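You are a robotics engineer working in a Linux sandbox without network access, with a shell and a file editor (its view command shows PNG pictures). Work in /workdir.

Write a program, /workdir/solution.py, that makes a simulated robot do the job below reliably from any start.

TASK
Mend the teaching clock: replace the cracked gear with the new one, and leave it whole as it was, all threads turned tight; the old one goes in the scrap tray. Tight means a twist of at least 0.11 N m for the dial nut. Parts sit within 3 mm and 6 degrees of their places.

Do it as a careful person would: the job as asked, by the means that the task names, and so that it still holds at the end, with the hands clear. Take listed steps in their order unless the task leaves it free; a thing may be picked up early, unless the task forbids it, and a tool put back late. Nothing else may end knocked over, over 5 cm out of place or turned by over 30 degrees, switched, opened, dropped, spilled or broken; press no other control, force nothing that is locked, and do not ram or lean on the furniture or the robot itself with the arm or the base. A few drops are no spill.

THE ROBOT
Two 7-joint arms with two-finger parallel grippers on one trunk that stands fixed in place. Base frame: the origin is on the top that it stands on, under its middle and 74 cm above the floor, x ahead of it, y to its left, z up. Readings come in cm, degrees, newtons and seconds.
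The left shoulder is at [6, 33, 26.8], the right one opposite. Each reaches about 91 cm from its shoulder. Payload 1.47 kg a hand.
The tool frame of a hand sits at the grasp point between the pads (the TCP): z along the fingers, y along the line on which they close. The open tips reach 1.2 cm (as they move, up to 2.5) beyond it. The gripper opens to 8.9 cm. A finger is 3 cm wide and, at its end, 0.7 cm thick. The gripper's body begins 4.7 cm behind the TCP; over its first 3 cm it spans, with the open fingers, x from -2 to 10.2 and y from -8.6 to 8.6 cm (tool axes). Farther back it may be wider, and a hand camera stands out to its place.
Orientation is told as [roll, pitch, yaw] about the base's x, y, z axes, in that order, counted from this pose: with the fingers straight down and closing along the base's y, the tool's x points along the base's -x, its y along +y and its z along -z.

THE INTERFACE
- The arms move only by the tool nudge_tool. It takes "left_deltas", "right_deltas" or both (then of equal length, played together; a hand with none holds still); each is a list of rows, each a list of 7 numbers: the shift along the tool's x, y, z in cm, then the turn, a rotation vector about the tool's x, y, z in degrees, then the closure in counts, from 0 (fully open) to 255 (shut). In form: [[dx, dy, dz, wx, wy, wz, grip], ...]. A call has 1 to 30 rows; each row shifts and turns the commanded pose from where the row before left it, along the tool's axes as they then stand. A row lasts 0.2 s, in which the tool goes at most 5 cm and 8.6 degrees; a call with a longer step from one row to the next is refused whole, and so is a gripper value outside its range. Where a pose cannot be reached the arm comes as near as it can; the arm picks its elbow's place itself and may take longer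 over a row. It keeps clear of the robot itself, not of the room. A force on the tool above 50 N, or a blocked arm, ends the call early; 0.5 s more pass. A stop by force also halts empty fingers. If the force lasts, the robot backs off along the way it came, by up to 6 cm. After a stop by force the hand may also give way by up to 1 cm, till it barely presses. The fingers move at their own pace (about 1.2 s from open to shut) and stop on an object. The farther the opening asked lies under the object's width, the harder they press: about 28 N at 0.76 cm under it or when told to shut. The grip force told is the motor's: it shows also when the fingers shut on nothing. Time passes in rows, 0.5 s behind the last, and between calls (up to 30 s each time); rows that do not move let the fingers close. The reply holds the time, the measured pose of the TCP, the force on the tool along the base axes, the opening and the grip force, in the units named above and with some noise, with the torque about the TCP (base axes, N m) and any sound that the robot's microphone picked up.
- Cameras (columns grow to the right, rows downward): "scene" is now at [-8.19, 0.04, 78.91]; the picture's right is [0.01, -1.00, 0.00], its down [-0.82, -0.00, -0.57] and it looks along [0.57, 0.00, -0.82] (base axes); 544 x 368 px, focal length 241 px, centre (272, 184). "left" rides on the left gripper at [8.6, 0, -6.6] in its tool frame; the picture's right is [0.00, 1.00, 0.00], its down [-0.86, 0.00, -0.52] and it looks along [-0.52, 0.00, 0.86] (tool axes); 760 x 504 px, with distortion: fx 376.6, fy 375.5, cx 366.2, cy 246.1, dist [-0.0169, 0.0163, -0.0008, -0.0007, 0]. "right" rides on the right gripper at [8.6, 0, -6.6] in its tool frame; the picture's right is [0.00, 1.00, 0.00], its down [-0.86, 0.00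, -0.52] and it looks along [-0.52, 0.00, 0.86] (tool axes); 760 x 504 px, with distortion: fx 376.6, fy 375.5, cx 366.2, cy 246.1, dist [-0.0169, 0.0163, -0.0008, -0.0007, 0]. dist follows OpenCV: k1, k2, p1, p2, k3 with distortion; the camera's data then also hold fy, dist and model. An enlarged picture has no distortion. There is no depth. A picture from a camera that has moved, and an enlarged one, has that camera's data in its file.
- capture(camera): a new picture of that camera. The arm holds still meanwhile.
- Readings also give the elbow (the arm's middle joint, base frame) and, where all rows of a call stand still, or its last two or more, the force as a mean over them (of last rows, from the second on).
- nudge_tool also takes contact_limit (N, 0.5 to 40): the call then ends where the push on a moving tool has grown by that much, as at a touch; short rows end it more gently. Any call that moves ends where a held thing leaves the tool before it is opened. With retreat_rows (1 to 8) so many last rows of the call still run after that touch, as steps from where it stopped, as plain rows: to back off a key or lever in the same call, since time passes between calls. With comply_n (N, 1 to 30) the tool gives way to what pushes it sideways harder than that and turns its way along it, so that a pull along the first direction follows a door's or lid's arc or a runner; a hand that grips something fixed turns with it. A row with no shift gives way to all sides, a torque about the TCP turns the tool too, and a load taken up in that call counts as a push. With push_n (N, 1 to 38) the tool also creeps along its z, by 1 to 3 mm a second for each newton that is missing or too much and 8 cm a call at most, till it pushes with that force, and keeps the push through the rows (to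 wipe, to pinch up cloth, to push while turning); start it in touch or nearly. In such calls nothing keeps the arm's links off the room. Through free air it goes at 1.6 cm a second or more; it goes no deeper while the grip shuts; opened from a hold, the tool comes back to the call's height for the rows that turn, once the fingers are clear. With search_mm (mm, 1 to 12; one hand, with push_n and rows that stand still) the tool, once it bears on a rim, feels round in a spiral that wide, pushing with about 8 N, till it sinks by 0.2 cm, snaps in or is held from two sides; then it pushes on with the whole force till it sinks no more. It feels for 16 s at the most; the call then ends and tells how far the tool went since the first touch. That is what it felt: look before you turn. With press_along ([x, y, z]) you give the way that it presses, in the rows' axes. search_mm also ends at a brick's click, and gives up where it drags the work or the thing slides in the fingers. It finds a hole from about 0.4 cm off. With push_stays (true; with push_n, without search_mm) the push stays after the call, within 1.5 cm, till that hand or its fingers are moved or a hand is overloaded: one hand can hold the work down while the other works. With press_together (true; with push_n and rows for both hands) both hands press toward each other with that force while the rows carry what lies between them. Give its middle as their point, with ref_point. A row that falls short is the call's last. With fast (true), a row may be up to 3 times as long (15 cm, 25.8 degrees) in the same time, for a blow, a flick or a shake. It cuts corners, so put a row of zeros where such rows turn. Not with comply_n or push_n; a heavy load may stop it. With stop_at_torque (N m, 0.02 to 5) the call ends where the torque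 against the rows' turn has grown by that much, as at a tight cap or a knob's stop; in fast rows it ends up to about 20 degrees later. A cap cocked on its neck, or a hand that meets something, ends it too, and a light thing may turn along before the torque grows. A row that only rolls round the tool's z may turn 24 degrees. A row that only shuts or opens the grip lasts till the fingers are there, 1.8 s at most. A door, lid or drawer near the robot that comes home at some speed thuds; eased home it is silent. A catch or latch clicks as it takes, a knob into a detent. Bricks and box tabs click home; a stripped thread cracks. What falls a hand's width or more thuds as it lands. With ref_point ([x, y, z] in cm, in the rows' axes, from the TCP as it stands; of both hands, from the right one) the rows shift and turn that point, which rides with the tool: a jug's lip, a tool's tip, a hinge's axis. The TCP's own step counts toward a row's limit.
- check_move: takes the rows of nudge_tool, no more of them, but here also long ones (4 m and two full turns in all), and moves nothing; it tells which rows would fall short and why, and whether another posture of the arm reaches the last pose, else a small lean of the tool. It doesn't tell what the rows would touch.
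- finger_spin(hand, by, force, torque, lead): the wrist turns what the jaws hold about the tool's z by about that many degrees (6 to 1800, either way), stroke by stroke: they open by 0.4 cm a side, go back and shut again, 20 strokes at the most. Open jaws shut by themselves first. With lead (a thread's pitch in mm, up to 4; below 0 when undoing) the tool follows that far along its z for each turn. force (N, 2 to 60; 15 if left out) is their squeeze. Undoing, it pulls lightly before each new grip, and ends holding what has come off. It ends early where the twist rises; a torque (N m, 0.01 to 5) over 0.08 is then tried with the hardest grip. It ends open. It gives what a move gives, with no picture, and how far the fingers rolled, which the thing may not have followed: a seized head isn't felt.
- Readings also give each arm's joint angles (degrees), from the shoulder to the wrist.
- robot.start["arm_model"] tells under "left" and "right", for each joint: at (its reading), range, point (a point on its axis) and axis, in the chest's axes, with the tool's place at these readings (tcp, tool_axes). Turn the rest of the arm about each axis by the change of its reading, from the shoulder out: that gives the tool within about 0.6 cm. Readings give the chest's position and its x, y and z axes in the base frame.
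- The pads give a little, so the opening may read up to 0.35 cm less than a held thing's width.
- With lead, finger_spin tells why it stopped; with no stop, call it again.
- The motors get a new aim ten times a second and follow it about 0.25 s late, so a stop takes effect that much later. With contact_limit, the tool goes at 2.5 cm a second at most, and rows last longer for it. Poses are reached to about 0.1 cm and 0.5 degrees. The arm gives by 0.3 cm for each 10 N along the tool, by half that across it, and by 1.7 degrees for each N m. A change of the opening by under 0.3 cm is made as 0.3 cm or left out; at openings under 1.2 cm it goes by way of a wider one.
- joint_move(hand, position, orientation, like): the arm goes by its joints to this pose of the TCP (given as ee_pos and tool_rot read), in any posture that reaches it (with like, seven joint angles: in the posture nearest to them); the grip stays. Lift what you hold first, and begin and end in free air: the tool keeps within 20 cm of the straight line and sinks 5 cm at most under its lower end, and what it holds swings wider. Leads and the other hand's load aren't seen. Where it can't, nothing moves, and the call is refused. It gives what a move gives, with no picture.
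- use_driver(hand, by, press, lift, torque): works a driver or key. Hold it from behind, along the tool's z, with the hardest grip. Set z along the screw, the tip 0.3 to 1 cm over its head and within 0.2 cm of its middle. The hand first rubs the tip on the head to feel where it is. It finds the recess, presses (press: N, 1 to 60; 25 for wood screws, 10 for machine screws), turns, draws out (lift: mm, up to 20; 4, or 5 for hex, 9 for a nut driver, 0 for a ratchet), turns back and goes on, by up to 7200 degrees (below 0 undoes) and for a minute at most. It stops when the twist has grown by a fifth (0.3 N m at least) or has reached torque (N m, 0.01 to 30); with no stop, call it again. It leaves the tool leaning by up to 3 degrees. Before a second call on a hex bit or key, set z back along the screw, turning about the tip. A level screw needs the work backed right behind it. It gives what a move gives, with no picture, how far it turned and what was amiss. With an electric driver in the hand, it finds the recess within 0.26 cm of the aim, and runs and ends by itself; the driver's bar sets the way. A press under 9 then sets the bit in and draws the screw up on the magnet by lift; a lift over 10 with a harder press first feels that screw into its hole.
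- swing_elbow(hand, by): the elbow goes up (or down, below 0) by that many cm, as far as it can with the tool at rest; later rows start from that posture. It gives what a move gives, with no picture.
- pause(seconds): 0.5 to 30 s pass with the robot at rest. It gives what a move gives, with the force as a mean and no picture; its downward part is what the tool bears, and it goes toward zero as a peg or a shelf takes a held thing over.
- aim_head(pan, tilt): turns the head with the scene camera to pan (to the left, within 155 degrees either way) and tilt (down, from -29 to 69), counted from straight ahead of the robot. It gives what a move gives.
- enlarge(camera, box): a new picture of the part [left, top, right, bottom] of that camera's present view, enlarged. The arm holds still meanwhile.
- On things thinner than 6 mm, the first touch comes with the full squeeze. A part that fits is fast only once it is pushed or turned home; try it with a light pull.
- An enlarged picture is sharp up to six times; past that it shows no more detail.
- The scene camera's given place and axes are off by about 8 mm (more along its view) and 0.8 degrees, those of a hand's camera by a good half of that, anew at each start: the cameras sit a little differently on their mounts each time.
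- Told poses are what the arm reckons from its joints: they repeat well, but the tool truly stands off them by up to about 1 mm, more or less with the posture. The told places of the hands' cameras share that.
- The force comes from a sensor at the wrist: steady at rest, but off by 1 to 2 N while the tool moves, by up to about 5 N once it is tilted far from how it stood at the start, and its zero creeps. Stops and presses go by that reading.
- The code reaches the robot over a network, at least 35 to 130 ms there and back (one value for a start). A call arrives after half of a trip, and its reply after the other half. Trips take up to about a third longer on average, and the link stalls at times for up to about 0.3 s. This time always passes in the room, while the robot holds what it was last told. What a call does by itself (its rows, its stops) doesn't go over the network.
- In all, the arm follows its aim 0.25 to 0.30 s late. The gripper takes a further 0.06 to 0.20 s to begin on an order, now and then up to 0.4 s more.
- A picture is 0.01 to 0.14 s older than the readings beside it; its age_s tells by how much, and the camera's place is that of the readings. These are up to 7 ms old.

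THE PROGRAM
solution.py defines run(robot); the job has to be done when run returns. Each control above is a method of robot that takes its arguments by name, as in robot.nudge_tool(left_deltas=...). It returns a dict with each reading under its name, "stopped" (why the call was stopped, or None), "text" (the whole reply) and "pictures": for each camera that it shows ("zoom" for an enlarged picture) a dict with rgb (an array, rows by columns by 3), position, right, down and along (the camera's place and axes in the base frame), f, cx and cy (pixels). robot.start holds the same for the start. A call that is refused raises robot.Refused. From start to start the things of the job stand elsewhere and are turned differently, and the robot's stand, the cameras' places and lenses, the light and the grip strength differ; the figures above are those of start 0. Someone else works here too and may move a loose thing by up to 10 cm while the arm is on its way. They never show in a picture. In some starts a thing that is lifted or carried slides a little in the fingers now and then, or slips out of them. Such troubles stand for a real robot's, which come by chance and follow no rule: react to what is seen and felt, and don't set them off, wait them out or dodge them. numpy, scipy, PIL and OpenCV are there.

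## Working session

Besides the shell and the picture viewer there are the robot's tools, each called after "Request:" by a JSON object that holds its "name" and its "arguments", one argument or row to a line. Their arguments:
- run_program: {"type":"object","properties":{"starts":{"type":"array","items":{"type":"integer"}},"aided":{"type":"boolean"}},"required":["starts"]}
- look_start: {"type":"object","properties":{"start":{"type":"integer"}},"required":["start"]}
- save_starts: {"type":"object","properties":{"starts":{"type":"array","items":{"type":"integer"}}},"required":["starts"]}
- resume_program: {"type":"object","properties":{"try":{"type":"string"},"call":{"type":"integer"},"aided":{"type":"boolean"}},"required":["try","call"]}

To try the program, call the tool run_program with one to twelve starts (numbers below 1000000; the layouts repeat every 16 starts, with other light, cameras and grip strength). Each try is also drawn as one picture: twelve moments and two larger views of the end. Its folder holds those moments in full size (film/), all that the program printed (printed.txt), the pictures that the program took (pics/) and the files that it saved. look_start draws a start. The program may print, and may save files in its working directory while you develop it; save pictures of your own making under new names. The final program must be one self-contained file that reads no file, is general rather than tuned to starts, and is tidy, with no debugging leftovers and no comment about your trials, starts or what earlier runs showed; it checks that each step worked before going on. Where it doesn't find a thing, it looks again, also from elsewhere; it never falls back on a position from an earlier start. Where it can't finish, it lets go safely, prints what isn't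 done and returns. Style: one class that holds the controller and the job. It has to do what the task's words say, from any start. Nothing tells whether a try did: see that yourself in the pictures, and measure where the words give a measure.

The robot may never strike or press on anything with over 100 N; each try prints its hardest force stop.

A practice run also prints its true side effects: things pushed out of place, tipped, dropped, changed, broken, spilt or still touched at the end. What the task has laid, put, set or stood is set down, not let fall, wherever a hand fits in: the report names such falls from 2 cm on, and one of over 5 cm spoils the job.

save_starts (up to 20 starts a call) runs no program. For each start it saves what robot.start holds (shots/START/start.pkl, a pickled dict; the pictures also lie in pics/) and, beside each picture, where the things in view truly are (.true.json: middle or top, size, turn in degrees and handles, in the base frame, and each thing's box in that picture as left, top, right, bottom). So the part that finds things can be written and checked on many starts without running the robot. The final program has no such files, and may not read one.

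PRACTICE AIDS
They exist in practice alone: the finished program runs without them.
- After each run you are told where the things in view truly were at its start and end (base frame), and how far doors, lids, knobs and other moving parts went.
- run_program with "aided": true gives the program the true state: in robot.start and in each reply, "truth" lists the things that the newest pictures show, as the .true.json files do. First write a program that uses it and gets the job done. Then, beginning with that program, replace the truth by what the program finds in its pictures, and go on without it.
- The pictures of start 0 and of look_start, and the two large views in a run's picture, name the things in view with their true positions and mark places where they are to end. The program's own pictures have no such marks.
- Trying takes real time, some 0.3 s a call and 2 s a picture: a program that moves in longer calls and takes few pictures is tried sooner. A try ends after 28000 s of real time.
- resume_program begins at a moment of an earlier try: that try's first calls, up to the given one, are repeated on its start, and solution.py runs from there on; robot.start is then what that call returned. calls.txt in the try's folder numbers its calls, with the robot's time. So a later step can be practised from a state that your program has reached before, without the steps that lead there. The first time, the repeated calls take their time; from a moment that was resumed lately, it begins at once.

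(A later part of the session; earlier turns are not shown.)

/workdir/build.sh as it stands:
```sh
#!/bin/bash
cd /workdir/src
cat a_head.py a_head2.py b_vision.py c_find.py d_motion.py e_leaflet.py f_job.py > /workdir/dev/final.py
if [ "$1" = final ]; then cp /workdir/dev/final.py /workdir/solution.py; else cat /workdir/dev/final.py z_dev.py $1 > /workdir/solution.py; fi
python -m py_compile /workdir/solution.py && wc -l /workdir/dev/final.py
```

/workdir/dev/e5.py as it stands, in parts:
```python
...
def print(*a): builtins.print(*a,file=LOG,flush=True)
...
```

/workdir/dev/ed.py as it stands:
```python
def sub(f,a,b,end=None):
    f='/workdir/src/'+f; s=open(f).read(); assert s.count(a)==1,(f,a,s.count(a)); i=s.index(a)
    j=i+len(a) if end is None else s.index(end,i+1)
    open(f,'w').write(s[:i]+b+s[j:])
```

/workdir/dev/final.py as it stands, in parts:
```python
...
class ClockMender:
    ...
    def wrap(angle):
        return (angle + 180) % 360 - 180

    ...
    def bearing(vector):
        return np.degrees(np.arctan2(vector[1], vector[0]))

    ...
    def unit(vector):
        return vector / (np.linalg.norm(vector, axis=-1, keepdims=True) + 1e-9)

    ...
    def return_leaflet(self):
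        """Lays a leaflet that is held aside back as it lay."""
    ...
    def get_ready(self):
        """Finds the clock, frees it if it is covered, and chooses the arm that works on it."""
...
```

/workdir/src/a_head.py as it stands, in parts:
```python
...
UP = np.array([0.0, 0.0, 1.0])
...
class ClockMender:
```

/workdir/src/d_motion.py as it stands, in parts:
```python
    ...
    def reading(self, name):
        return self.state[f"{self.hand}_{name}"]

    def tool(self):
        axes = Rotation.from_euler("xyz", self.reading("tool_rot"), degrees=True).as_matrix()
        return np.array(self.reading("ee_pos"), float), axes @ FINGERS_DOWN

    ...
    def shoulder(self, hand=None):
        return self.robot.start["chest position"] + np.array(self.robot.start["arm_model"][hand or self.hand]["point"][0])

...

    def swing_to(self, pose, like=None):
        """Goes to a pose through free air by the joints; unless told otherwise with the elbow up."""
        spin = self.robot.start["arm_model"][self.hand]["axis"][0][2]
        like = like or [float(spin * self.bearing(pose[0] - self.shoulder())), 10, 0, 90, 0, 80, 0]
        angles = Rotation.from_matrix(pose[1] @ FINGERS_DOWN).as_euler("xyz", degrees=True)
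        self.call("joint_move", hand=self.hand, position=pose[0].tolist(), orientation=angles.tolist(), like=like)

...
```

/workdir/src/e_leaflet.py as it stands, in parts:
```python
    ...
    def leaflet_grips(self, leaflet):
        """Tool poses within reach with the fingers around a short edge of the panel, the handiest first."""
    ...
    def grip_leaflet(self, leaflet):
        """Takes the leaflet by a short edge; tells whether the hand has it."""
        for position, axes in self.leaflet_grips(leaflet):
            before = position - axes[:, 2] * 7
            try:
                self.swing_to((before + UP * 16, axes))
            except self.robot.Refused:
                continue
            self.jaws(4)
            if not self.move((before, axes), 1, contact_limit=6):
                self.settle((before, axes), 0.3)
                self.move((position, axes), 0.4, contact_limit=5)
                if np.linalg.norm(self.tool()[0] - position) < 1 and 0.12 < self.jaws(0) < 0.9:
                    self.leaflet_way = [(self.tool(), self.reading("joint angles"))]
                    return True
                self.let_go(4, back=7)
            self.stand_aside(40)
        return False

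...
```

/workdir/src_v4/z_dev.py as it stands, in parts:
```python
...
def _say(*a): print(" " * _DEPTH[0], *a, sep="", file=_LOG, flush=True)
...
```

View /workdir/runs/031_start89/film.png

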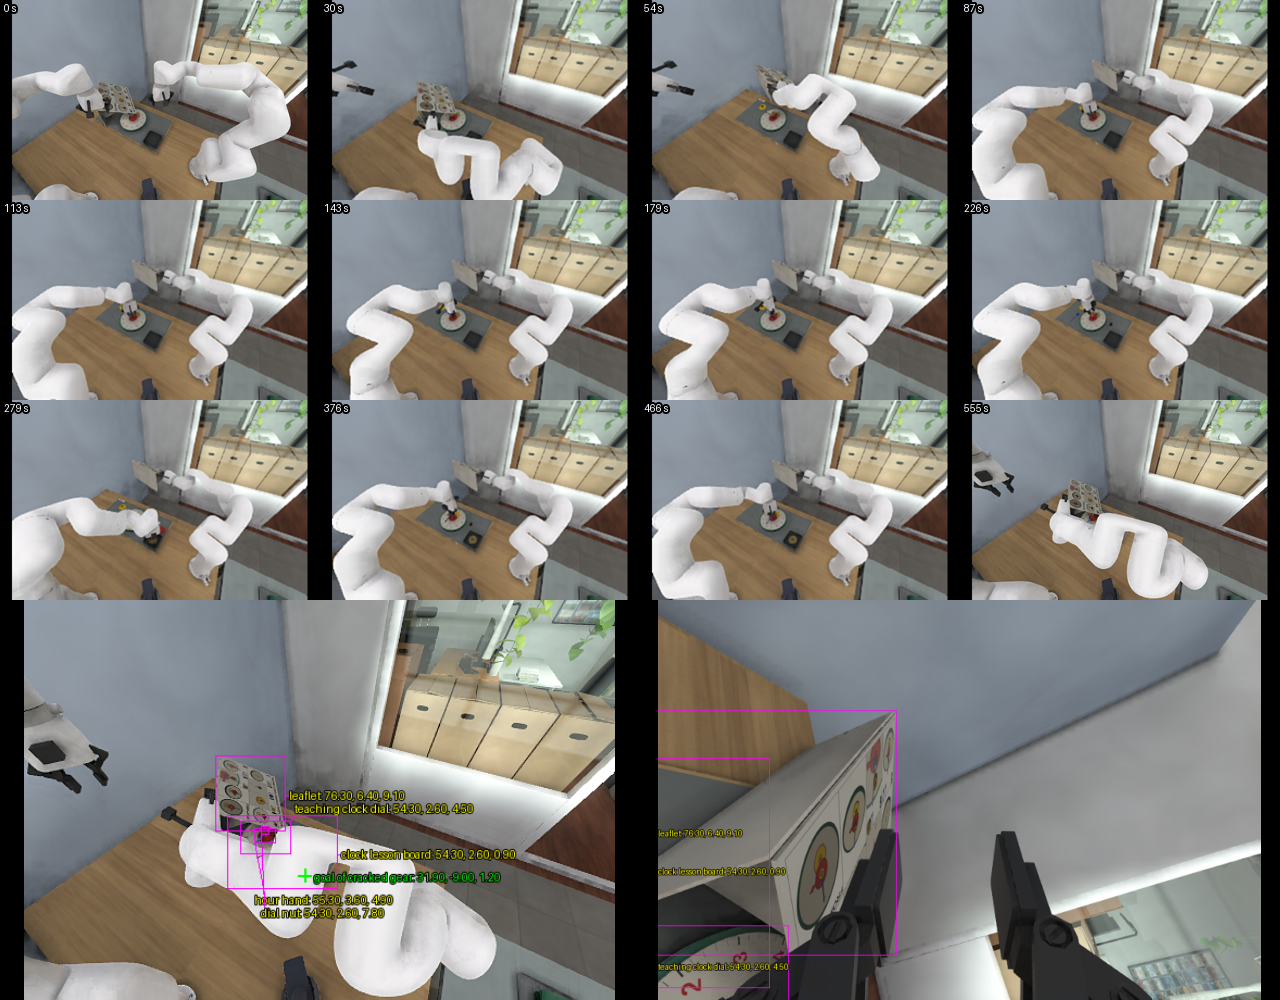

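```bash
cd /workdir; cat > dev/xleaf3.py <<'E'
_ref = {}
def _leaf(m, tag):
    st = m.state; r = m.robot.capture(camera="scene")
    t = [t for t in r.get("truth", []) if t["name"] == "leaflet"]
    if not t: _say("LEAF", tag, " unseen"); return
    t = t[0]; p, R = m.tool(); c = np.array(t["centre"])
    if tag == "grip": _ref.update(c=(c - p) @ R, yaw=t["yaw"], R=R)
    if "c" in _ref:
        dy = m.bearing((R @ _ref["R"].T)[:, 0])
        _say("LEAF ", tag, " ", t["centre"], " ", t["yaw"], " ", t["tilt"], " ", t["foot_top_z"], " in tool ", np.round((c - p) @ R, 1), " dyaw %.0f" % m.wrap(t["yaw"] - _ref["yaw"] - dy), " gf ", m.reading("grip_force"), " M ", m.reading("moment"))
_mv, _sw, _jw = ClockMender.move, ClockMender.swing_to, ClockMender.jaws
def _on(m): return m.hand == "right" and m.grip["right"] == 255
def mv(m, *a, **k):
    r = _mv(m, *a, **k)
    if m.hand == "right" and _ref: _leaf(m, "move")
    return r
def sw(m, *a, **k):
    r = _sw(m, *a, **k)
    if _on(m): _leaf(m, "swing")
    return r
def jw(m, o):
    r = _jw(m, o)
    if m.hand == "right": _leaf(m, "grip" if o == 0 else "jaws")
    return r
ClockMender.move, ClockMender.swing_to, ClockMender.jaws = mv, sw, jw
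ClockMender.survey = lambda m: None
def dev_main(robot):
    m = ClockMender(robot)
    try:
        m.get_ready()
    except (Trouble, robot.Refused) as t:
        print("trouble", t)
    m.return_leaflet()
E
./build.sh /workdir/dev/xleaf3.py
```

```text
1702 /workdir/dev/final.py
```

Request:
{"name": "run_program", "arguments": {
  "starts": [89,57,9,73],
  "aided": true
}}

```text
start 89: the program ran to its end; ended at 94 s after 50 calls; force stops 0; side effects: none; picture: runs/032_start89/film.png
truly, at the start (base frame, cm): teaching clock dial middle [54.3, 2.6, 4.5], turned 46.0 degrees; hour hand middle [55.8, 2.5, 4.9], turned -6.0 degrees; minute hand middle [57.5, 5.1, 6.3], turned 38.0 degrees; dial nut middle [54.3, 2.6, 7.8], turned 46.0 degrees; cracked gear middle [57.3, -0.3, 3.9], turned 46.0 degrees; scrap tray top [31.8, -9.0, 1.2], turned 46.0 degrees; scrap tray middle [31.8, -9.0, 1.9], turned 46.0 degrees; clock lesson board middle [54.3, 2.6, 0.9], turned 46.0 degrees; leaflet middle [76.4, 14.5, 10.1], turned -174.0 degrees
truly, at the end (base frame, cm): teaching clock dial middle [54.3, 2.6, 4.5], turned 46.0 degrees; hour hand middle [55.8, 2.5, 4.9], turned -6.0 degrees; minute hand middle [57.5, 5.1, 6.3], turned 38.0 degrees; dial nut middle [54.3, 2.6, 7.8], turned 46.0 degrees; cracked gear middle [57.3, -0.3, 3.9], turned 46.0 degrees; scrap tray top [31.8, -9.0, 1.2], turned 46.0 degrees; leaflet middle [76.4, 12.9, 10.1], turned -177.0 degrees; clock lesson board middle [54.3, 2.6, 0.9], turned 46.0 degrees; scrap tray middle [31.8, -9.0, 1.9], turned 46.0 degrees

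start 57: the program ran to its end; ended at 92 s after 50 calls; force stops 0; side effects: none; picture: runs/032_start57/film.png
truly, at the start (base frame, cm): teaching clock dial middle [54.3, 2.6, 4.5], turned 46.0 degrees; hour hand middle [55.8, 2.5, 4.9], turned -6.0 degrees; minute hand middle [57.5, 5.1, 6.3], turned 38.0 degrees; dial nut middle [54.3, 2.6, 7.8], turned 46.0 degrees; cracked gear middle [57.3, -0.3, 3.9], turned 46.0 degrees; scrap tray top [31.8, -9.0, 1.2], turned 46.0 degrees; scrap tray middle [31.8, -9.0, 1.9], turned 46.0 degrees; clock lesson board middle [54.3, 2.6, 0.9], turned 46.0 degrees
truly, at the end (base frame, cm): teaching clock dial middle [54.3, 2.6, 4.5], turned 46.0 degrees; hour hand middle [55.8, 2.5, 4.9], turned -6.0 degrees; minute hand middle [57.5, 5.1, 6.3], turned 38.0 degrees; dial nut middle [54.3, 2.6, 7.8], turned 46.0 degrees; cracked gear middle [57.3, -0.3, 3.9], turned 46.0 degrees; scrap tray top [31.8, -9.0, 1.2], turned 46.0 degrees; leaflet middle [77.4, 10.5, 9.1], turned -173.0 degrees; clock lesson board middle [54.3, 2.6, 0.9], turned 46.0 degrees; scrap tray middle [31.8, -9.0, 1.9], turned 46.0 degrees

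start 9: the program ran to its end; ended at 92 s after 50 calls; force stops 0; side effects: none; picture: runs/032_start9/film.png
truly, at the start (base frame, cm): teaching clock dial middle [54.3, 2.6, 4.5], turned 46.0 degrees; hour hand middle [55.8, 2.5, 4.9], turned -6.0 degrees; minute hand middle [57.5, 5.1, 6.3], turned 38.0 degrees; dial nut middle [54.3, 2.6, 7.8], turned 46.0 degrees; cracked gear middle [57.3, -0.3, 3.9], turned 46.0 degrees; scrap tray top [31.8, -9.0, 1.2], turned 46.0 degrees; scrap tray middle [31.8, -9.0, 1.9], turned 46.0 degrees; clock lesson board middle [54.3, 2.6, 0.9], turned 46.0 degrees
truly, at the end (base frame, cm): teaching clock dial middle [54.3, 2.6, 4.5], turned 46.0 degrees; hour hand middle [55.8, 2.5, 4.9], turned -6.0 degrees; minute hand middle [57.5, 5.1, 6.3], turned 38.0 degrees; dial nut middle [54.3, 2.6, 7.8], turned 46.0 degrees; cracked gear middle [57.3, -0.3, 3.9], turned 46.0 degrees; scrap tray top [31.8, -9.0, 1.2], turned 46.0 degrees; leaflet middle [76.4, 14.5, 10.1], turned -174.0 degrees; clock lesson board middle [54.3, 2.6, 0.9], turned 46.0 degrees; scrap tray middle [31.8, -9.0, 1.9], turned 46.0 degrees

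start 73: the program ran to its end; ended at 103 s after 51 calls; force stops 0; side effects: none; picture: runs/032_start73/film.png
truly, at the start (base frame, cm): teaching clock dial middle [54.3, 2.6, 4.5], turned 46.0 degrees; new gear middle [72.2, 11.0, 1.9], turned 46.0 degrees; hour hand middle [55.8, 2.5, 4.9], turned -6.0 degrees; minute hand middle [57.5, 5.1, 6.3], turned 38.0 degrees; dial nut middle [54.3, 2.6, 7.8], turned 46.0 degrees; cracked gear middle [57.3, -0.3, 3.9], turned 46.0 degrees; scrap tray top [31.8, -9.0, 1.2], turned 46.0 degrees; scrap tray middle [31.8, -9.0, 1.9], turned 46.0 degrees; clock lesson board middle [54.3, 2.6, 0.9], turned 46.0 degrees; leaflet middle [76.4, 14.5, 10.1], turned -174.0 degrees
truly, at the end (base frame, cm): teaching clock dial middle [54.3, 2.6, 4.5], turned 46.0 degrees; hour hand middle [55.8, 2.5, 4.9], turned -6.0 degrees; minute hand middle [57.5, 5.1, 6.3], turned 38.0 degrees; dial nut middle [54.3, 2.6, 7.8], turned 46.0 degrees; cracked gear middle [57.3, -0.3, 3.9], turned 46.0 degrees; scrap tray top [31.8, -9.0, 1.2], turned 46.0 degrees; leaflet middle [76.3, 14.5, 10.1], turned -174.0 degrees; clock lesson board middle [54.3, 2.6, 0.9], turned 46.0 degrees; scrap tray middle [31.8, -9.0, 1.9], turned 46.0 degrees
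```

```bash
cd /workdir; for s in 89 57 9 73; do echo $s; grep "LEAF\|fallen_leaf\|STOP" runs/032_start$s/log.txt | cut -c1-170; done
```

```text
89
 = fallen_leaflet((v2,v3,v4)) <24.23 -8.77 12.20|-149.6 2.0 -38.2>
  LEAF grip [76.4, 14.4, 10.3] -173.0 91 [-0.3, 20.9] in tool [-4.1 -1.8 19.1] dyaw 0 gf 25.7 M [0.01, 0.19, -0.17]
  LEAF move [76.4, 14.4, 23.1] -173.0 90 [12.4, 33.8] in tool [-4.2 -2.  19.1] dyaw 0 gf 25.6 M [-0.13, 0.62, -0.19]
  LEAF move [81.0, 4.6, 23.0] -168.0 90 [12.3, 33.7] in tool [-4.1 -2.  19.2] dyaw 0 gf 25.1 M [-0.18, 0.61, -0.17]
  LEAF move [85.4, -5.1, 23.1] -163.0 91 [12.3, 33.9] in tool [-4.1 -2.1 19.1] dyaw 0 gf 25.0 M [-0.27, 0.63, -0.26]
  LEAF move [89.7, -14.8, 23.1] -158.0 90 [12.5, 33.8] in tool [-4.1 -2.1 19.2] dyaw 0 gf 25.9 M [-0.33, 0.64, -0.29]
  LEAF move [93.8, -24.6, 23.1] -153.0 90 [12.5, 33.8] in tool [-4.1 -2.1 19.2] dyaw -0 gf 24.5 M [-0.41, 0.64, -0.33]
 LEAF swing [89.6, -14.9, 23.1] -158.0 90 [12.4, 33.8] in tool [-4.1 -2.1 19.1] dyaw 0 gf 25.5 M [-0.34, 0.68, -0.29]
 LEAF swing [85.2, -6.9, 22.3] -168.0 90 [10.6, 34.0] in tool [-6.  -2.  18.7] dyaw -5 gf 24.8 M [-0.21, 0.63, -0.3]
 LEAF swing [80.7, 2.9, 22.1] -173.0 90 [10.3, 33.8] in tool [-6.  -2.  18.7] dyaw -5 gf 25.6 M [-0.16, 0.65, -0.26]
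 LEAF swing [76.0, 12.9, 22.2] -178.0 90 [10.5, 33.9] in tool [-6.1 -2.1 18.7] dyaw -5 gf 25.4 M [-0.09, 0.69, -0.26]
 LEAF move [76.1, 12.6, 11.4] -178.0 90 [-0.1, 23.0] in tool [-6.1 -1.9 18.7] dyaw -5 gf 25.2 M [0.07, 0.3, -0.12]
 . #31 t=89.1 n14 cont=6 <12.51 6.50 15.88|93.4 -29.6 46.0> roll -36 F[-1.1, 1.4, 0.2] Mz -0.19 op 0.27 qr100,65,-61,96,-83,29,91 STOP the force on the tool changed by as
 LEAF move [76.4, 12.9, 10.6] -177.0 90 [0.0, 21.2] in tool [-5.8 -1.7 18.8] dyaw -4 gf 25.3 M [0.06, 0.14, -0.19]
 LEAF jaws [76.4, 12.9, 10.1] -177.0 91 [-0.6, 20.8] in tool [-6.  -2.  18.8] dyaw -4 gf 0.0 M [-0.05, 0.15, -0.22]
 LEAF move [76.4, 12.9, 10.1] -177.0 91 [-0.6, 20.8] in tool [-6.  -2.  25.8] dyaw -4 gf 0.2 M [-0.05, 0.21, -0.25]
 LEAF move [76.4, 12.9, 10.1] -177.0 91 [-0.6, 20.8] in tool [-13.7 -15.5  26.8] dyaw -4 gf 0.1 M [-0.05, 0.13, -0.24]
57
 = fallen_leaflet((v2,v3,v4)) <23.62 -8.78 12.38|-148.8 2.6 -39.8>
  LEAF grip [76.5, 14.3, 10.3] -173.0 91 [-0.7, 21.2] in tool [-4.3 -1.9 19. ] dyaw 0 gf 25.1 M [0.07, -0.06, -0.06]
  LEAF move [76.4, 14.4, 23.1] -173.0 91 [12.0, 34.2] in tool [-4.3 -2.1 18.9] dyaw -0 gf 25.3 M [-0.09, 0.38, -0.05]
  LEAF move [81.0, 4.5, 23.1] -168.0 91 [12.0, 34.1] in tool [-4.3 -2.1 19. ] dyaw 0 gf 25.5 M [-0.12, 0.4, -0.09]
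  LEAF move [85.4, -5.5, 23.2] -163.0 91 [12.1, 34.3] in tool [-4.3 -2.1 18.9] dyaw -0 gf 25.1 M [-0.15, 0.36, -0.06]
  LEAF move [89.6, -15.3, 23.2] -158.0 91 [12.1, 34.3] in tool [-4.3 -2.1 19. ] dyaw -0 gf 25.3 M [-0.19, 0.36, -0.05]
  LEAF move [93.6, -25.3, 23.1] -153.0 91 [11.9, 34.2] in tool [-4.2 -2.  18.9] dyaw -0 gf 25.6 M [-0.22, 0.34, -0.07]
 LEAF swing [89.6, -15.4, 23.3] -158.0 91 [12.2, 34.4] in tool [-4.2 -2.1 18.9] dyaw -0 gf 26.0 M [-0.18, 0.35, -0.03]
 LEAF swing [85.3, -7.5, 22.2] -168.0 91 [10.1, 34.3] in tool [-6.4 -2.1 18.5] dyaw -5 gf 25.2 M [-0.11, 0.41, -0.07]
 LEAF swing [80.6, 2.5, 22.1] -173.0 91 [10.0, 34.2] in tool [-6.5 -2.1 18.4] dyaw -5 gf 25.8 M [-0.08, 0.39, -0.06]
 LEAF swing [75.9, 12.5, 22.1] -178.0 91 [9.9, 34.2] in tool [-6.5 -2.  18.4] dyaw -6 gf 25.4 M [-0.04, 0.38, -0.01]
 LEAF move [76.0, 12.5, 11.4] -179.0 91 [-0.7, 23.4] in tool [-6.6 -2.  18.4] dyaw -6 gf 25.0 M [0.12, 0.03, 0.09]
 . #31 t=86.4 n14 cont=6 <12.42 6.74 16.91|94.6 -30.4 43.2> roll -35 F[-0.3, 0.1, -2.4] Mz -0.12 op 0.29 qr100,63,-61,95,-81,29,88 STOP the force on the tool changed by a
 LEAF move [76.3, 12.5, 10.9] -178.0 90 [-0.2, 22.0] in tool [-6.2 -1.9 18.6] dyaw -5 gf 25.6 M [0.06, -0.11, -0.12]
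 LEAF jaws [77.4, 10.5, 9.1] -173.0 96 [-2.7, 20.9] in tool [-8.8 -2.1 19.8] dyaw 0 gf 0.1 M [0.0, -0.11, -0.08]
 LEAF move [77.4, 10.5, 9.1] -173.0 96 [-2.7, 20.9] in tool [-8.7 -2.1 26.8] dyaw 0 gf 0.1 M [0.0, -0.15, -0.04]
 LEAF move [77.4, 10.5, 9.1] -173.0 96 [-2.7, 20.9] in tool [-16.1 -14.6  28. ] dyaw 0 gf 0.0 M [0.0, -0.13, -0.06]
9
 = fallen_leaflet((v2,v3,v4)) <22.90 -8.39 11.43|-148.1 2.1 -38.6>
  LEAF grip [76.4, 14.6, 10.2] -174.0 91 [-0.3, 20.6] in tool [-4.1 -1.7 19.7] dyaw 0 gf 25.1 M [-0.36, -0.08, -0.14]
  LEAF move [76.3, 14.9, 22.4] -173.0 92 [11.4, 33.4] in tool [-4.2 -2.  19.6] dyaw 1 gf 25.1 M [-0.14, 0.55, -0.05]
  LEAF move [80.9, 5.2, 22.4] -168.0 92 [11.2, 33.5] in tool [-4.1 -2.  19.6] dyaw 1 gf 25.9 M [-0.19, 0.56, -0.09]
  LEAF move [85.5, -4.5, 22.8] -163.0 91 [11.9, 33.6] in tool [-4.1 -2.  19.5] dyaw 1 gf 25.6 M [-0.23, 0.55, -0.09]
  LEAF move [90.1, -14.0, 22.7] -158.0 92 [11.6, 33.7] in tool [-4.1 -2.  19.6] dyaw 1 gf 25.2 M [-0.28, 0.52, -0.08]
  LEAF move [94.2, -24.0, 22.9] -153.0 91 [12.1, 33.7] in tool [-4.1 -2.1 19.5] dyaw 1 gf 25.0 M [-0.34, 0.51, -0.08]
 LEAF swing [90.0, -14.1, 22.5] -158.0 92 [11.4, 33.6] in tool [-4.2 -2.1 19.5] dyaw 1 gf 25.6 M [-0.29, 0.55, -0.09]
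 LEAF swing [85.5, -4.6, 22.7] -164.0 92 [11.8, 33.6] in tool [-4.3 -2.  19.5] dyaw 0 gf 25.5 M [-0.22, 0.51, -0.04]
 LEAF swing [80.8, 5.2, 22.3] -168.0 92 [11.0, 33.5] in tool [-4.3 -2.  19.5] dyaw 1 gf 25.5 M [-0.17, 0.53, -0.04]
 LEAF swing [76.2, 14.9, 22.2] -173.0 92 [11.0, 33.5] in tool [-4.3 -2.  19.5] dyaw 0 gf 25.3 M [-0.14, 0.58, -0.06]
 LEAF move [76.3, 14.4, 11.8] -174.0 91 [0.8, 22.8] in tool [-4.4 -2.1 19.6] dyaw 1 gf 24.8 M [-0.12, 0.57, -0.09]
 LEAF move [76.4, 14.5, 10.1] -174.0 91 [-0.6, 20.8] in tool [-4.3 -2.  19.6] dyaw 0 gf 25.3 M [0.01, 0.04, -0.06]
 LEAF jaws [76.4, 14.5, 10.1] -174.0 91 [-0.5, 20.8] in tool [-4.3 -1.8 19.6] dyaw 0 gf 0.1 M [-0.04, 0.06, -0.04]
 LEAF move [76.4, 14.5, 10.1] -174.0 91 [-0.5, 20.8] in tool [-4.1 -1.8 26.6] dyaw 0 gf 0.0 M [-0.05, 0.03, -0.07]
 LEAF move [76.4, 14.5, 10.1] -174.0 91 [-0.5, 20.8] in tool [-12.6 -15.5  27.8] dyaw -0 gf 0.0 M [-0.03, 0.08, -0.05]
73
 = fallen_leaflet((v2,v3,v4)) <22.18 -7.31 11.74|-149.1 2.1 -39.8>
  LEAF grip [76.3, 14.6, 10.3] -174.0 91 [0.1, 20.4] in tool [-4.5 -1.7 19.4] dyaw 0 gf 25.1 M [-0.14, -0.32, -0.1]
  LEAF move [76.2, 15.0, 22.2] -173.0 91 [11.3, 33.2] in tool [-4.5 -2.1 19.4] dyaw 1 gf 25.4 M [0.0, 0.27, 0.03]
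  LEAF move [81.0, 5.1, 22.4] -168.0 91 [11.5, 33.3] in tool [-4.6 -2.1 19.4] dyaw 1 gf 24.9 M [-0.02, 0.34, -0.05]
  LEAF move [85.6, -5.0, 22.5] -164.0 91 [11.7, 33.3] in tool [-4.6 -2.1 19.4] dyaw 0 gf 25.5 M [-0.05, 0.34, -0.13]
  LEAF move [90.3, -14.7, 22.9] -158.0 91 [12.3, 33.4] in tool [-4.7 -2.1 19.5] dyaw 1 gf 25.7 M [-0.06, 0.32, -0.17]
  LEAF move [94.6, -24.6, 22.8] -154.0 91 [12.1, 33.4] in tool [-4.7 -2.2 19.5] dyaw 0 gf 25.5 M [-0.09, 0.35, -0.18]
 LEAF swing [90.3, -14.8, 22.8] -158.0 91 [12.2, 33.5] in tool [-4.7 -2.2 19.5] dyaw 1 gf 25.4 M [-0.07, 0.33, -0.13]
 LEAF move [85.6, -4.9, 22.4] -164.0 91 [11.5, 33.2] in tool [-4.7 -2.1 19.5] dyaw -0 gf 25.1 M [-0.05, 0.36, -0.11]
 LEAF swing [81.0, 4.9, 22.3] -168.0 91 [11.2, 33.4] in tool [-4.8 -2.1 19.4] dyaw 1 gf 25.1 M [-0.03, 0.31, -0.07]
 LEAF swing [76.1, 14.8, 22.2] -173.0 91 [11.1, 33.2] in tool [-4.9 -2.1 19.3] dyaw 0 gf 25.8 M [-0.02, 0.31, -0.04]
 LEAF move [76.2, 14.5, 11.8] -174.0 91 [0.9, 22.6] in tool [-4.7 -2.1 19.3] dyaw 0 gf 25.4 M [0.0, 0.33, 0.04]
 LEAF move [76.3, 14.6, 10.2] -174.0 91 [-0.3, 20.7] in tool [-4.7 -2.1 19.3] dyaw 0 gf 25.5 M [0.17, -0.03, 0.02]
 LEAF jaws [76.3, 14.5, 10.1] -174.0 91 [-0.5, 20.7] in tool [-4.7 -1.8 19.4] dyaw 0 gf 0.2 M [0.07, -0.13, 0.05]
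 LEAF move [76.3, 14.5, 10.1] -174.0 91 [-0.5, 20.7] in tool [-4.6 -1.9 26.3] dyaw 0 gf 0.2 M [0.09, -0.22, 0.09]
 LEAF move [76.3, 14.5, 10.1] -174.0 91 [-0.5, 20.7] in tool [-12.9 -15.8  27.4] dyaw 0 gf 0.1 M [0.07, -0.19, -0.02]
```

```bash
cd /workdir/src; PYTHONPATH=../dev python - <<'E'
from ed import sub
sub('d_motion.py','''    def swing_to(self, pose, like=None):
        """Goes to a pose through free air by the joints; unless told otherwise with the elbow up."""
''','''    def swing_to(self, pose, like=None, bend=80):
        """Goes to a pose through free air by the joints; unless told otherwise elbow up and the wrist so bent."""
''')
sub('d_motion.py','10, 0, 90, 0, 80, 0]','10, 0, 90, 0, bend, 0]')
sub('e_leaflet.py','''        for position, axes in self.leaflet_grips(leaflet):
            before = position - axes[:, 2] * 7
            try:
                self.swing_to((before + UP * 16, axes))
''','''        for (position, axes), bend in product(self.leaflet_grips(leaflet), (1, -1)):
            before, outward = position - axes[:, 2] * 7, axes[:, 2] @ self.unit(position - self.shoulder()) > 0.4
            try:
                self.swing_to((before + UP * 16, axes), bend=bend * (-80 if outward else 80))
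''')
E
cd ..; ./build.sh /workdir/dev/xleaf3.py
```

```text
1702 /workdir/dev/final.py
```

Request:
{"name": "run_program", "arguments": {
  "starts": [89,57,73,91],
  "aided": true
}}

```text
start 89: the program ran to its end; ended at 92 s after 50 calls; force stops 0; side effects: none; picture: runs/033_start89/film.png
truly, at the start (base frame, cm): teaching clock dial middle [54.3, 2.6, 4.5], turned 46.0 degrees; hour hand middle [55.8, 2.5, 4.9], turned -6.0 degrees; minute hand middle [57.5, 5.1, 6.3], turned 38.0 degrees; dial nut middle [54.3, 2.6, 7.8], turned 46.0 degrees; cracked gear middle [57.3, -0.3, 3.9], turned 46.0 degrees; scrap tray top [31.8, -9.0, 1.2], turned 46.0 degrees; scrap tray middle [31.8, -9.0, 1.9], turned 46.0 degrees; clock lesson board middle [54.3, 2.6, 0.9], turned 46.0 degrees; leaflet middle [76.4, 14.5, 10.1], turned -174.0 degrees
truly, at the end (base frame, cm): teaching clock dial middle [54.3, 2.6, 4.5], turned 46.0 degrees; hour hand middle [55.8, 2.5, 4.9], turned -6.0 degrees; minute hand middle [57.5, 5.1, 6.3], turned 38.0 degrees; dial nut middle [54.3, 2.6, 7.8], turned 46.0 degrees; cracked gear middle [57.3, -0.3, 3.9], turned 46.0 degrees; scrap tray top [31.8, -9.0, 1.2], turned 46.0 degrees; leaflet middle [76.4, 14.4, 10.1], turned -173.0 degrees; clock lesson board middle [54.3, 2.6, 0.9], turned 46.0 degrees; scrap tray middle [31.8, -9.0, 1.9], turned 46.0 degrees

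start 57: the program ran to its end; ended at 93 s after 50 calls; force stops 0; side effects: none; picture: runs/033_start57/film.png
truly, at the start (base frame, cm): teaching clock dial middle [54.3, 2.6, 4.5], turned 46.0 degrees; hour hand middle [55.8, 2.5, 4.9], turned -6.0 degrees; minute hand middle [57.5, 5.1, 6.3], turned 38.0 degrees; dial nut middle [54.3, 2.6, 7.8], turned 46.0 degrees; cracked gear middle [57.3, -0.3, 3.9], turned 46.0 degrees; scrap tray top [31.8, -9.0, 1.2], turned 46.0 degrees; scrap tray middle [31.8, -9.0, 1.9], turned 46.0 degrees; clock lesson board middle [54.3, 2.6, 0.9], turned 46.0 degrees
truly, at the end (base frame, cm): teaching clock dial middle [54.3, 2.6, 4.5], turned 46.0 degrees; hour hand middle [55.8, 2.5, 4.9], turned -6.0 degrees; minute hand middle [57.5, 5.1, 6.3], turned 38.0 degrees; dial nut middle [54.3, 2.6, 7.8], turned 46.0 degrees; cracked gear middle [57.3, -0.3, 3.9], turned 46.0 degrees; scrap tray top [31.8, -9.0, 1.2], turned 46.0 degrees; leaflet middle [76.3, 14.2, 10.1], turned -173.0 degrees; clock lesson board middle [54.3, 2.6, 0.9], turned 46.0 degrees; scrap tray middle [31.8, -9.0, 1.9], turned 46.0 degrees

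start 73: the program ran to its end; ended at 94 s after 50 calls; force stops 0; side effects: none; picture: runs/033_start73/film.png
truly, at the start (base frame, cm): teaching clock dial middle [54.3, 2.6, 4.5], turned 46.0 degrees; new gear middle [72.2, 11.0, 1.9], turned 46.0 degrees; hour hand middle [55.8, 2.5, 4.9], turned -6.0 degrees; minute hand middle [57.5, 5.1, 6.3], turned 38.0 degrees; dial nut middle [54.3, 2.6, 7.8], turned 46.0 degrees; cracked gear middle [57.3, -0.3, 3.9], turned 46.0 degrees; scrap tray top [31.8, -9.0, 1.2], turned 46.0 degrees; scrap tray middle [31.8, -9.0, 1.9], turned 46.0 degrees; clock lesson board middle [54.3, 2.6, 0.9], turned 46.0 degrees; leaflet middle [76.4, 14.5, 10.1], turned -174.0 degrees
truly, at the end (base frame, cm): teaching clock dial middle [54.3, 2.6, 4.5], turned 46.0 degrees; hour hand middle [55.8, 2.5, 4.9], turned -6.0 degrees; minute hand middle [57.5, 5.2, 6.3], turned 38.0 degrees; dial nut middle [54.3, 2.6, 7.8], turned 46.0 degrees; cracked gear middle [57.3, -0.3, 3.9], turned 45.0 degrees; scrap tray top [31.8, -9.0, 1.2], turned 46.0 degrees; leaflet middle [77.2, 9.2, 9.1], turned -175.0 degrees; clock lesson board middle [54.3, 2.6, 0.9], turned 46.0 degrees; scrap tray middle [31.8, -9.0, 1.9], turned 46.0 degrees

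start 91: the program ran to its end; ended at 107 s after 65 calls; force stops 0; side effects: none; picture: runs/033_start91/film.png
truly, at the start (base frame, cm): teaching clock dial middle [46.0, -5.5, 4.5], turned 40.0 degrees; scrap tray top [22.4, -14.8, 1.2], turned 40.0 degrees; leaflet middle [43.8, -10.8, 10.0], turned 45.0 degrees; clock lesson board middle [45.9, -5.5, 0.9], turned 40.0 degrees; scrap tray middle [22.4, -14.8, 1.9], turned 40.0 degrees
truly, at the end (base frame, cm): teaching clock dial middle [46.0, -5.5, 4.5], turned 40.0 degrees; new gear middle [64.6, 1.1, 1.9], turned 40.0 degrees; hour hand middle [47.2, -4.7, 4.9], turned 34.0 degrees; minute hand middle [44.5, -1.8, 6.3], turned 111.0 degrees; dial nut middle [46.0, -5.5, 7.8], turned 40.0 degrees; cracked gear middle [48.7, -8.8, 3.9], turned 40.0 degrees; scrap tray top [22.4, -14.8, 1.2], turned 40.0 degrees; leaflet middle [43.6, -10.6, 9.9], turned 46.0 degrees; scrap tray middle [22.4, -14.8, 1.9], turned 40.0 degrees; clock lesson board middle [45.9, -5.5, 0.9], turned 40.0 degrees
```

```bash
cd /workdir; for s in 89 57 73 91; do echo $s; grep "LEAF\|STOP" runs/033_start$s/log.txt | cut -c1-100 | sed -n '1p;$p'; done; awk '/grip_leaflet/,0' runs/033_start89/log.txt | cut -c1-170
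```

```text
89
  LEAF grip [76.4, 14.5, 10.3] -173.0 91 [-0.3, 20.9] in tool [-4.4 -1.9 19.1] dyaw 0 gf 25.2 M [0.0
 LEAF move [76.4, 14.4, 10.1] -173.0 91 [-0.6, 20.8] in tool [-12.4 -15.7  27.3] dyaw 0 gf 0.0 M [-0
57
  LEAF grip [76.4, 14.3, 10.3] -173.0 92 [-0.8, 21.3] in tool [-4.7 -2.  19. ] dyaw 0 gf 25.2 M [0.0
 LEAF move [76.3, 14.2, 10.1] -173.0 91 [-0.6, 20.8] in tool [-12.9 -15.2  27.2] dyaw -0 gf 0.0 M [0
73
  LEAF grip [76.4, 14.6, 10.2] -174.0 91 [-0.2, 20.6] in tool [-4.5 -1.7 19.5] dyaw 0 gf 25.1 M [-0.
 LEAF move [77.2, 9.2, 9.1] -175.0 96 [-2.8, 20.9] in tool [-18.3 -14.5  27.6] dyaw -1 gf 0.0 M [0.0
91
  LEAF grip [43.8, -10.8, 9.9] 45.0 92 [-0.7, 20.6] in tool [-7.4 -2.  18.7] dyaw 0 gf 25.5 M [-0.01
 LEAF move [43.6, -10.6, 9.9] 46.0 92 [-0.9, 20.7] in tool [ -0.3 -15.4  30.5] dyaw 1 gf 0.1 M [0.02
 > t=16 #13 grip_leaflet(<24.22 -8.70 12.27|-149.6 2.0 -38.3>)
  . #14 t=21.9 n0  <7.39 11.41 32.07|95.4 -30.0 44.6> roll -37 F[-0.5, 1.6, 1.7] Mz -0.21 op 8.88 qr122,51,-81,108,-67,25,65  
  . #15 t=23.4 n1  <7.43 11.40 32.10|95.4 -30.0 44.5> roll -37 F[-0.8, 1.9, 1.5] Mz -0.24 op 4.03 qr122,51,-81,108,-66,25,64  
  . #16 t=30.5 n17 cont=6 <7.38 11.45 16.12|95.4 -30.0 44.5> roll -37 F[-0.8, 1.5, 1.2] Mz -0.20 op 4.03 qr113,60,-63,106,-78,31,88  
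  . #17 t=34.8 n18 cont=5 <12.61 6.73 15.60|95.0 -29.8 45.2> roll -33 F[-1.0, 1.4, 1.2] Mz -0.18 op 4.03 qr101,66,-63,95,-80,27,90  
  . #18 t=36.4 n1  <12.60 6.73 15.59|95.2 -30.1 45.1> roll -33 F[-0.6, 1.3, 1.2] Mz -0.19 op 0.27 qr101,66,-63,95,-80,27,90  
  LEAF grip [76.4, 14.5, 10.3] -173.0 91 [-0.3, 20.9] in tool [-4.4 -1.9 19.1] dyaw 0 gf 25.2 M [0.02, 0.19, -0.19]
 = grip_leaflet True
 > t=36 #18 carry_leaflet(<12.60 6.73 28.59|95.2 -30.1 45.1>)
  . #19 t=42.3 n13 cont=10 <12.51 6.74 28.54|95.1 -30.2 45.3> roll -33 F[-0.7, 1.7, -1.6] Mz -0.22 op 0.32 qr104,50,-68,98,-80,26,75  
  LEAF move [76.3, 14.5, 23.1] -172.0 91 [12.4, 33.8] in tool [-4.5 -2.  19. ] dyaw 1 gf 26.0 M [-0.14, 0.63, -0.22]
 = holding_place(<24.22 -8.70 12.27|-149.6 2.0 -38.3>) <-7.27 -38.28 28.59|95.2 -30.1 65.1>
 > t=42 #19 carry_leaflet(<-7.27 -38.28 28.59|95.2 -30.1 65.1>)
  . #20 t=48.4 n13 cont=10 <7.60 -4.50 28.59|95.1 -30.2 50.1> roll -19 F[-0.8, 1.6, -1.4] Mz -0.22 op 0.32 qr103,46,-76,107,-125,18,115  
  LEAF move [80.9, 4.7, 23.1] -168.0 91 [12.4, 33.8] in tool [-4.5 -2.1 19.1] dyaw 0 gf 25.0 M [-0.19, 0.64, -0.22]
  . #21 t=54.2 n13 cont=10 <2.59 -15.72 28.58|95.2 -30.0 55.2> roll -3 F[-1.3, 1.9, -1.1] Mz -0.27 op 0.32 qr90,30,-68,117,-163,30,134  
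  LEAF move [85.3, -5.1, 23.2] -162.0 90 [12.5, 33.8] in tool [-4.4 -1.9 19.1] dyaw 1 gf 25.3 M [-0.27, 0.66, -0.27]
  . #22 t=61.5 n13 cont=10 <-2.38 -27.07 28.56|95.0 -30.1 60.2> roll 12 F[-1.4, 2.1, -0.8] Mz -0.30 op 0.32 qr-61,57,83,117,-175,34,60  
  LEAF move [89.6, -15.0, 23.2] -158.0 90 [12.5, 33.8] in tool [-4.4 -2.  19.1] dyaw 0 gf 25.3 M [-0.34, 0.69, -0.3]
  . #23 t=67.3 n13 cont=10 <-7.27 -38.31 28.67|95.2 -30.2 64.8> roll 27 F[-1.4, 1.6, -0.9] Mz -0.28 op 0.32 qr-66,77,86,98,-173,9,36  
  LEAF move [93.8, -24.8, 23.2] -153.0 90 [12.5, 33.9] in tool [-4.4 -2.1 19.1] dyaw 0 gf 25.0 M [-0.4, 0.64, -0.28]
 > t=67 #23 choose_arm()
> t=67 #23 return_leaflet()
 . #24 t=68.2 n1  <23.90 28.91 45.94|180.0 -33.3 -77.7> roll -42 F[0.2, -0.2, -0.7] Mz 0.01 op 8.88 ql22,-27,-32,112,8,67,-44  
 . #25 t=69.0 n1  <23.90 28.69 46.02|180.0 -33.3 -77.7> roll -42 F[0.5, -0.4, -0.8] Mz 0.01 op 8.88 ql23,-27,-32,111,8,67,-44  
 . #26 t=70.4 n0  <-2.45 -27.11 28.50|95.1 -29.9 60.2> roll 13 F[-1.5, 2.0, -1.2] Mz -0.31 op 0.32 qr-62,57,83,117,-175,34,60  
 LEAF swing [89.6, -15.0, 23.0] -158.0 90 [12.4, 33.7] in tool [-4.4 -2.1 19.1] dyaw -0 gf 25.8 M [-0.34, 0.62, -0.31]
 . #27 t=74.3 n0  <2.53 -15.74 28.52|95.4 -30.1 55.2> roll -3 F[-1.4, 1.8, -1.2] Mz -0.29 op 0.32 qr86,25,-63,117,-162,31,128  
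 LEAF swing [85.2, -5.1, 23.0] -163.0 91 [12.2, 33.8] in tool [-4.4 -2.  19.1] dyaw -0 gf 25.3 M [-0.27, 0.65, -0.29]
 . #28 t=76.0 n0  <7.61 -4.50 28.59|95.1 -30.2 50.3> roll -19 F[-0.8, 1.7, -1.4] Mz -0.24 op 0.32 qr101,41,-72,108,-125,22,110  
 LEAF swing [80.9, 4.7, 23.1] -168.0 91 [12.3, 33.9] in tool [-4.5 -2.  19. ] dyaw -0 gf 26.3 M [-0.2, 0.65, -0.24]
 . #29 t=77.9 n0  <12.48 6.74 28.45|95.2 -30.4 45.5> roll -33 F[-0.9, 1.8, -1.6] Mz -0.27 op 0.32 qr103,48,-66,98,-82,27,76  
 LEAF swing [76.3, 14.6, 22.9] -172.0 91 [12.1, 33.8] in tool [-4.5 -2.1 19. ] dyaw 1 gf 25.0 M [-0.14, 0.63, -0.27]
 . #30 t=83.0 n22 cont=6 <12.49 6.72 17.54|95.1 -30.0 45.1> roll -33 F[-0.8, 1.8, -1.4] Mz -0.23 op 0.32 qr100,61,-61,96,-83,29,89  
 LEAF move [76.3, 14.4, 12.1] -173.0 90 [1.4, 22.8] in tool [-4.5 -2.  19. ] dyaw 0 gf 25.6 M [-0.13, 0.66, -0.23]
 . #31 t=86.8 n14 cont=6 <12.70 6.73 15.75|95.1 -30.4 44.9> roll -34 F[-1.2, 1.5, -0.1] Mz -0.09 op 0.27 qr99,63,-60,95,-83,29,90  
 LEAF move [76.5, 14.5, 10.3] -173.0 91 [-0.4, 21.1] in tool [-4.5 -2.  19.1] dyaw 0 gf 24.6 M [0.05, 0.28, -0.09]
 . #32 t=88.2 n1  <12.73 6.74 15.72|95.2 -29.8 44.9> roll -33 F[-0.8, 1.5, 1.5] Mz -0.19 op 3.99 qr99,63,-60,95,-82,29,89  
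 LEAF jaws [76.4, 14.4, 10.1] -173.0 91 [-0.6, 20.8] in tool [-4.6 -2.1 19. ] dyaw 0 gf 0.1 M [-0.06, 0.18, -0.19]
 . #33 t=90.0 n5  <7.57 11.40 16.25|95.2 -29.9 44.9> roll -37 F[-0.7, 2.2, 1.4] Mz -0.29 op 3.99 qr111,58,-61,106,-81,34,89  
 LEAF move [76.4, 14.4, 10.1] -173.0 91 [-0.6, 20.8] in tool [-4.6 -2.1 26. ] dyaw 0 gf 0.1 M [-0.06, 0.17, -0.29]
 . #34 t=91.9 n6  <7.53 11.44 32.01|95.2 -29.8 44.9> roll -37 F[-0.8, 1.7, 1.2] Mz -0.22 op 3.99 qr118,40,-70,106,-80,35,69  
 LEAF move [76.4, 14.4, 10.1] -173.0 91 [-0.6, 20.8] in tool [-12.4 -15.7  27.3] dyaw 0 gf 0.0 M [-0.04, 0.14, -0.22]
wall 175
```

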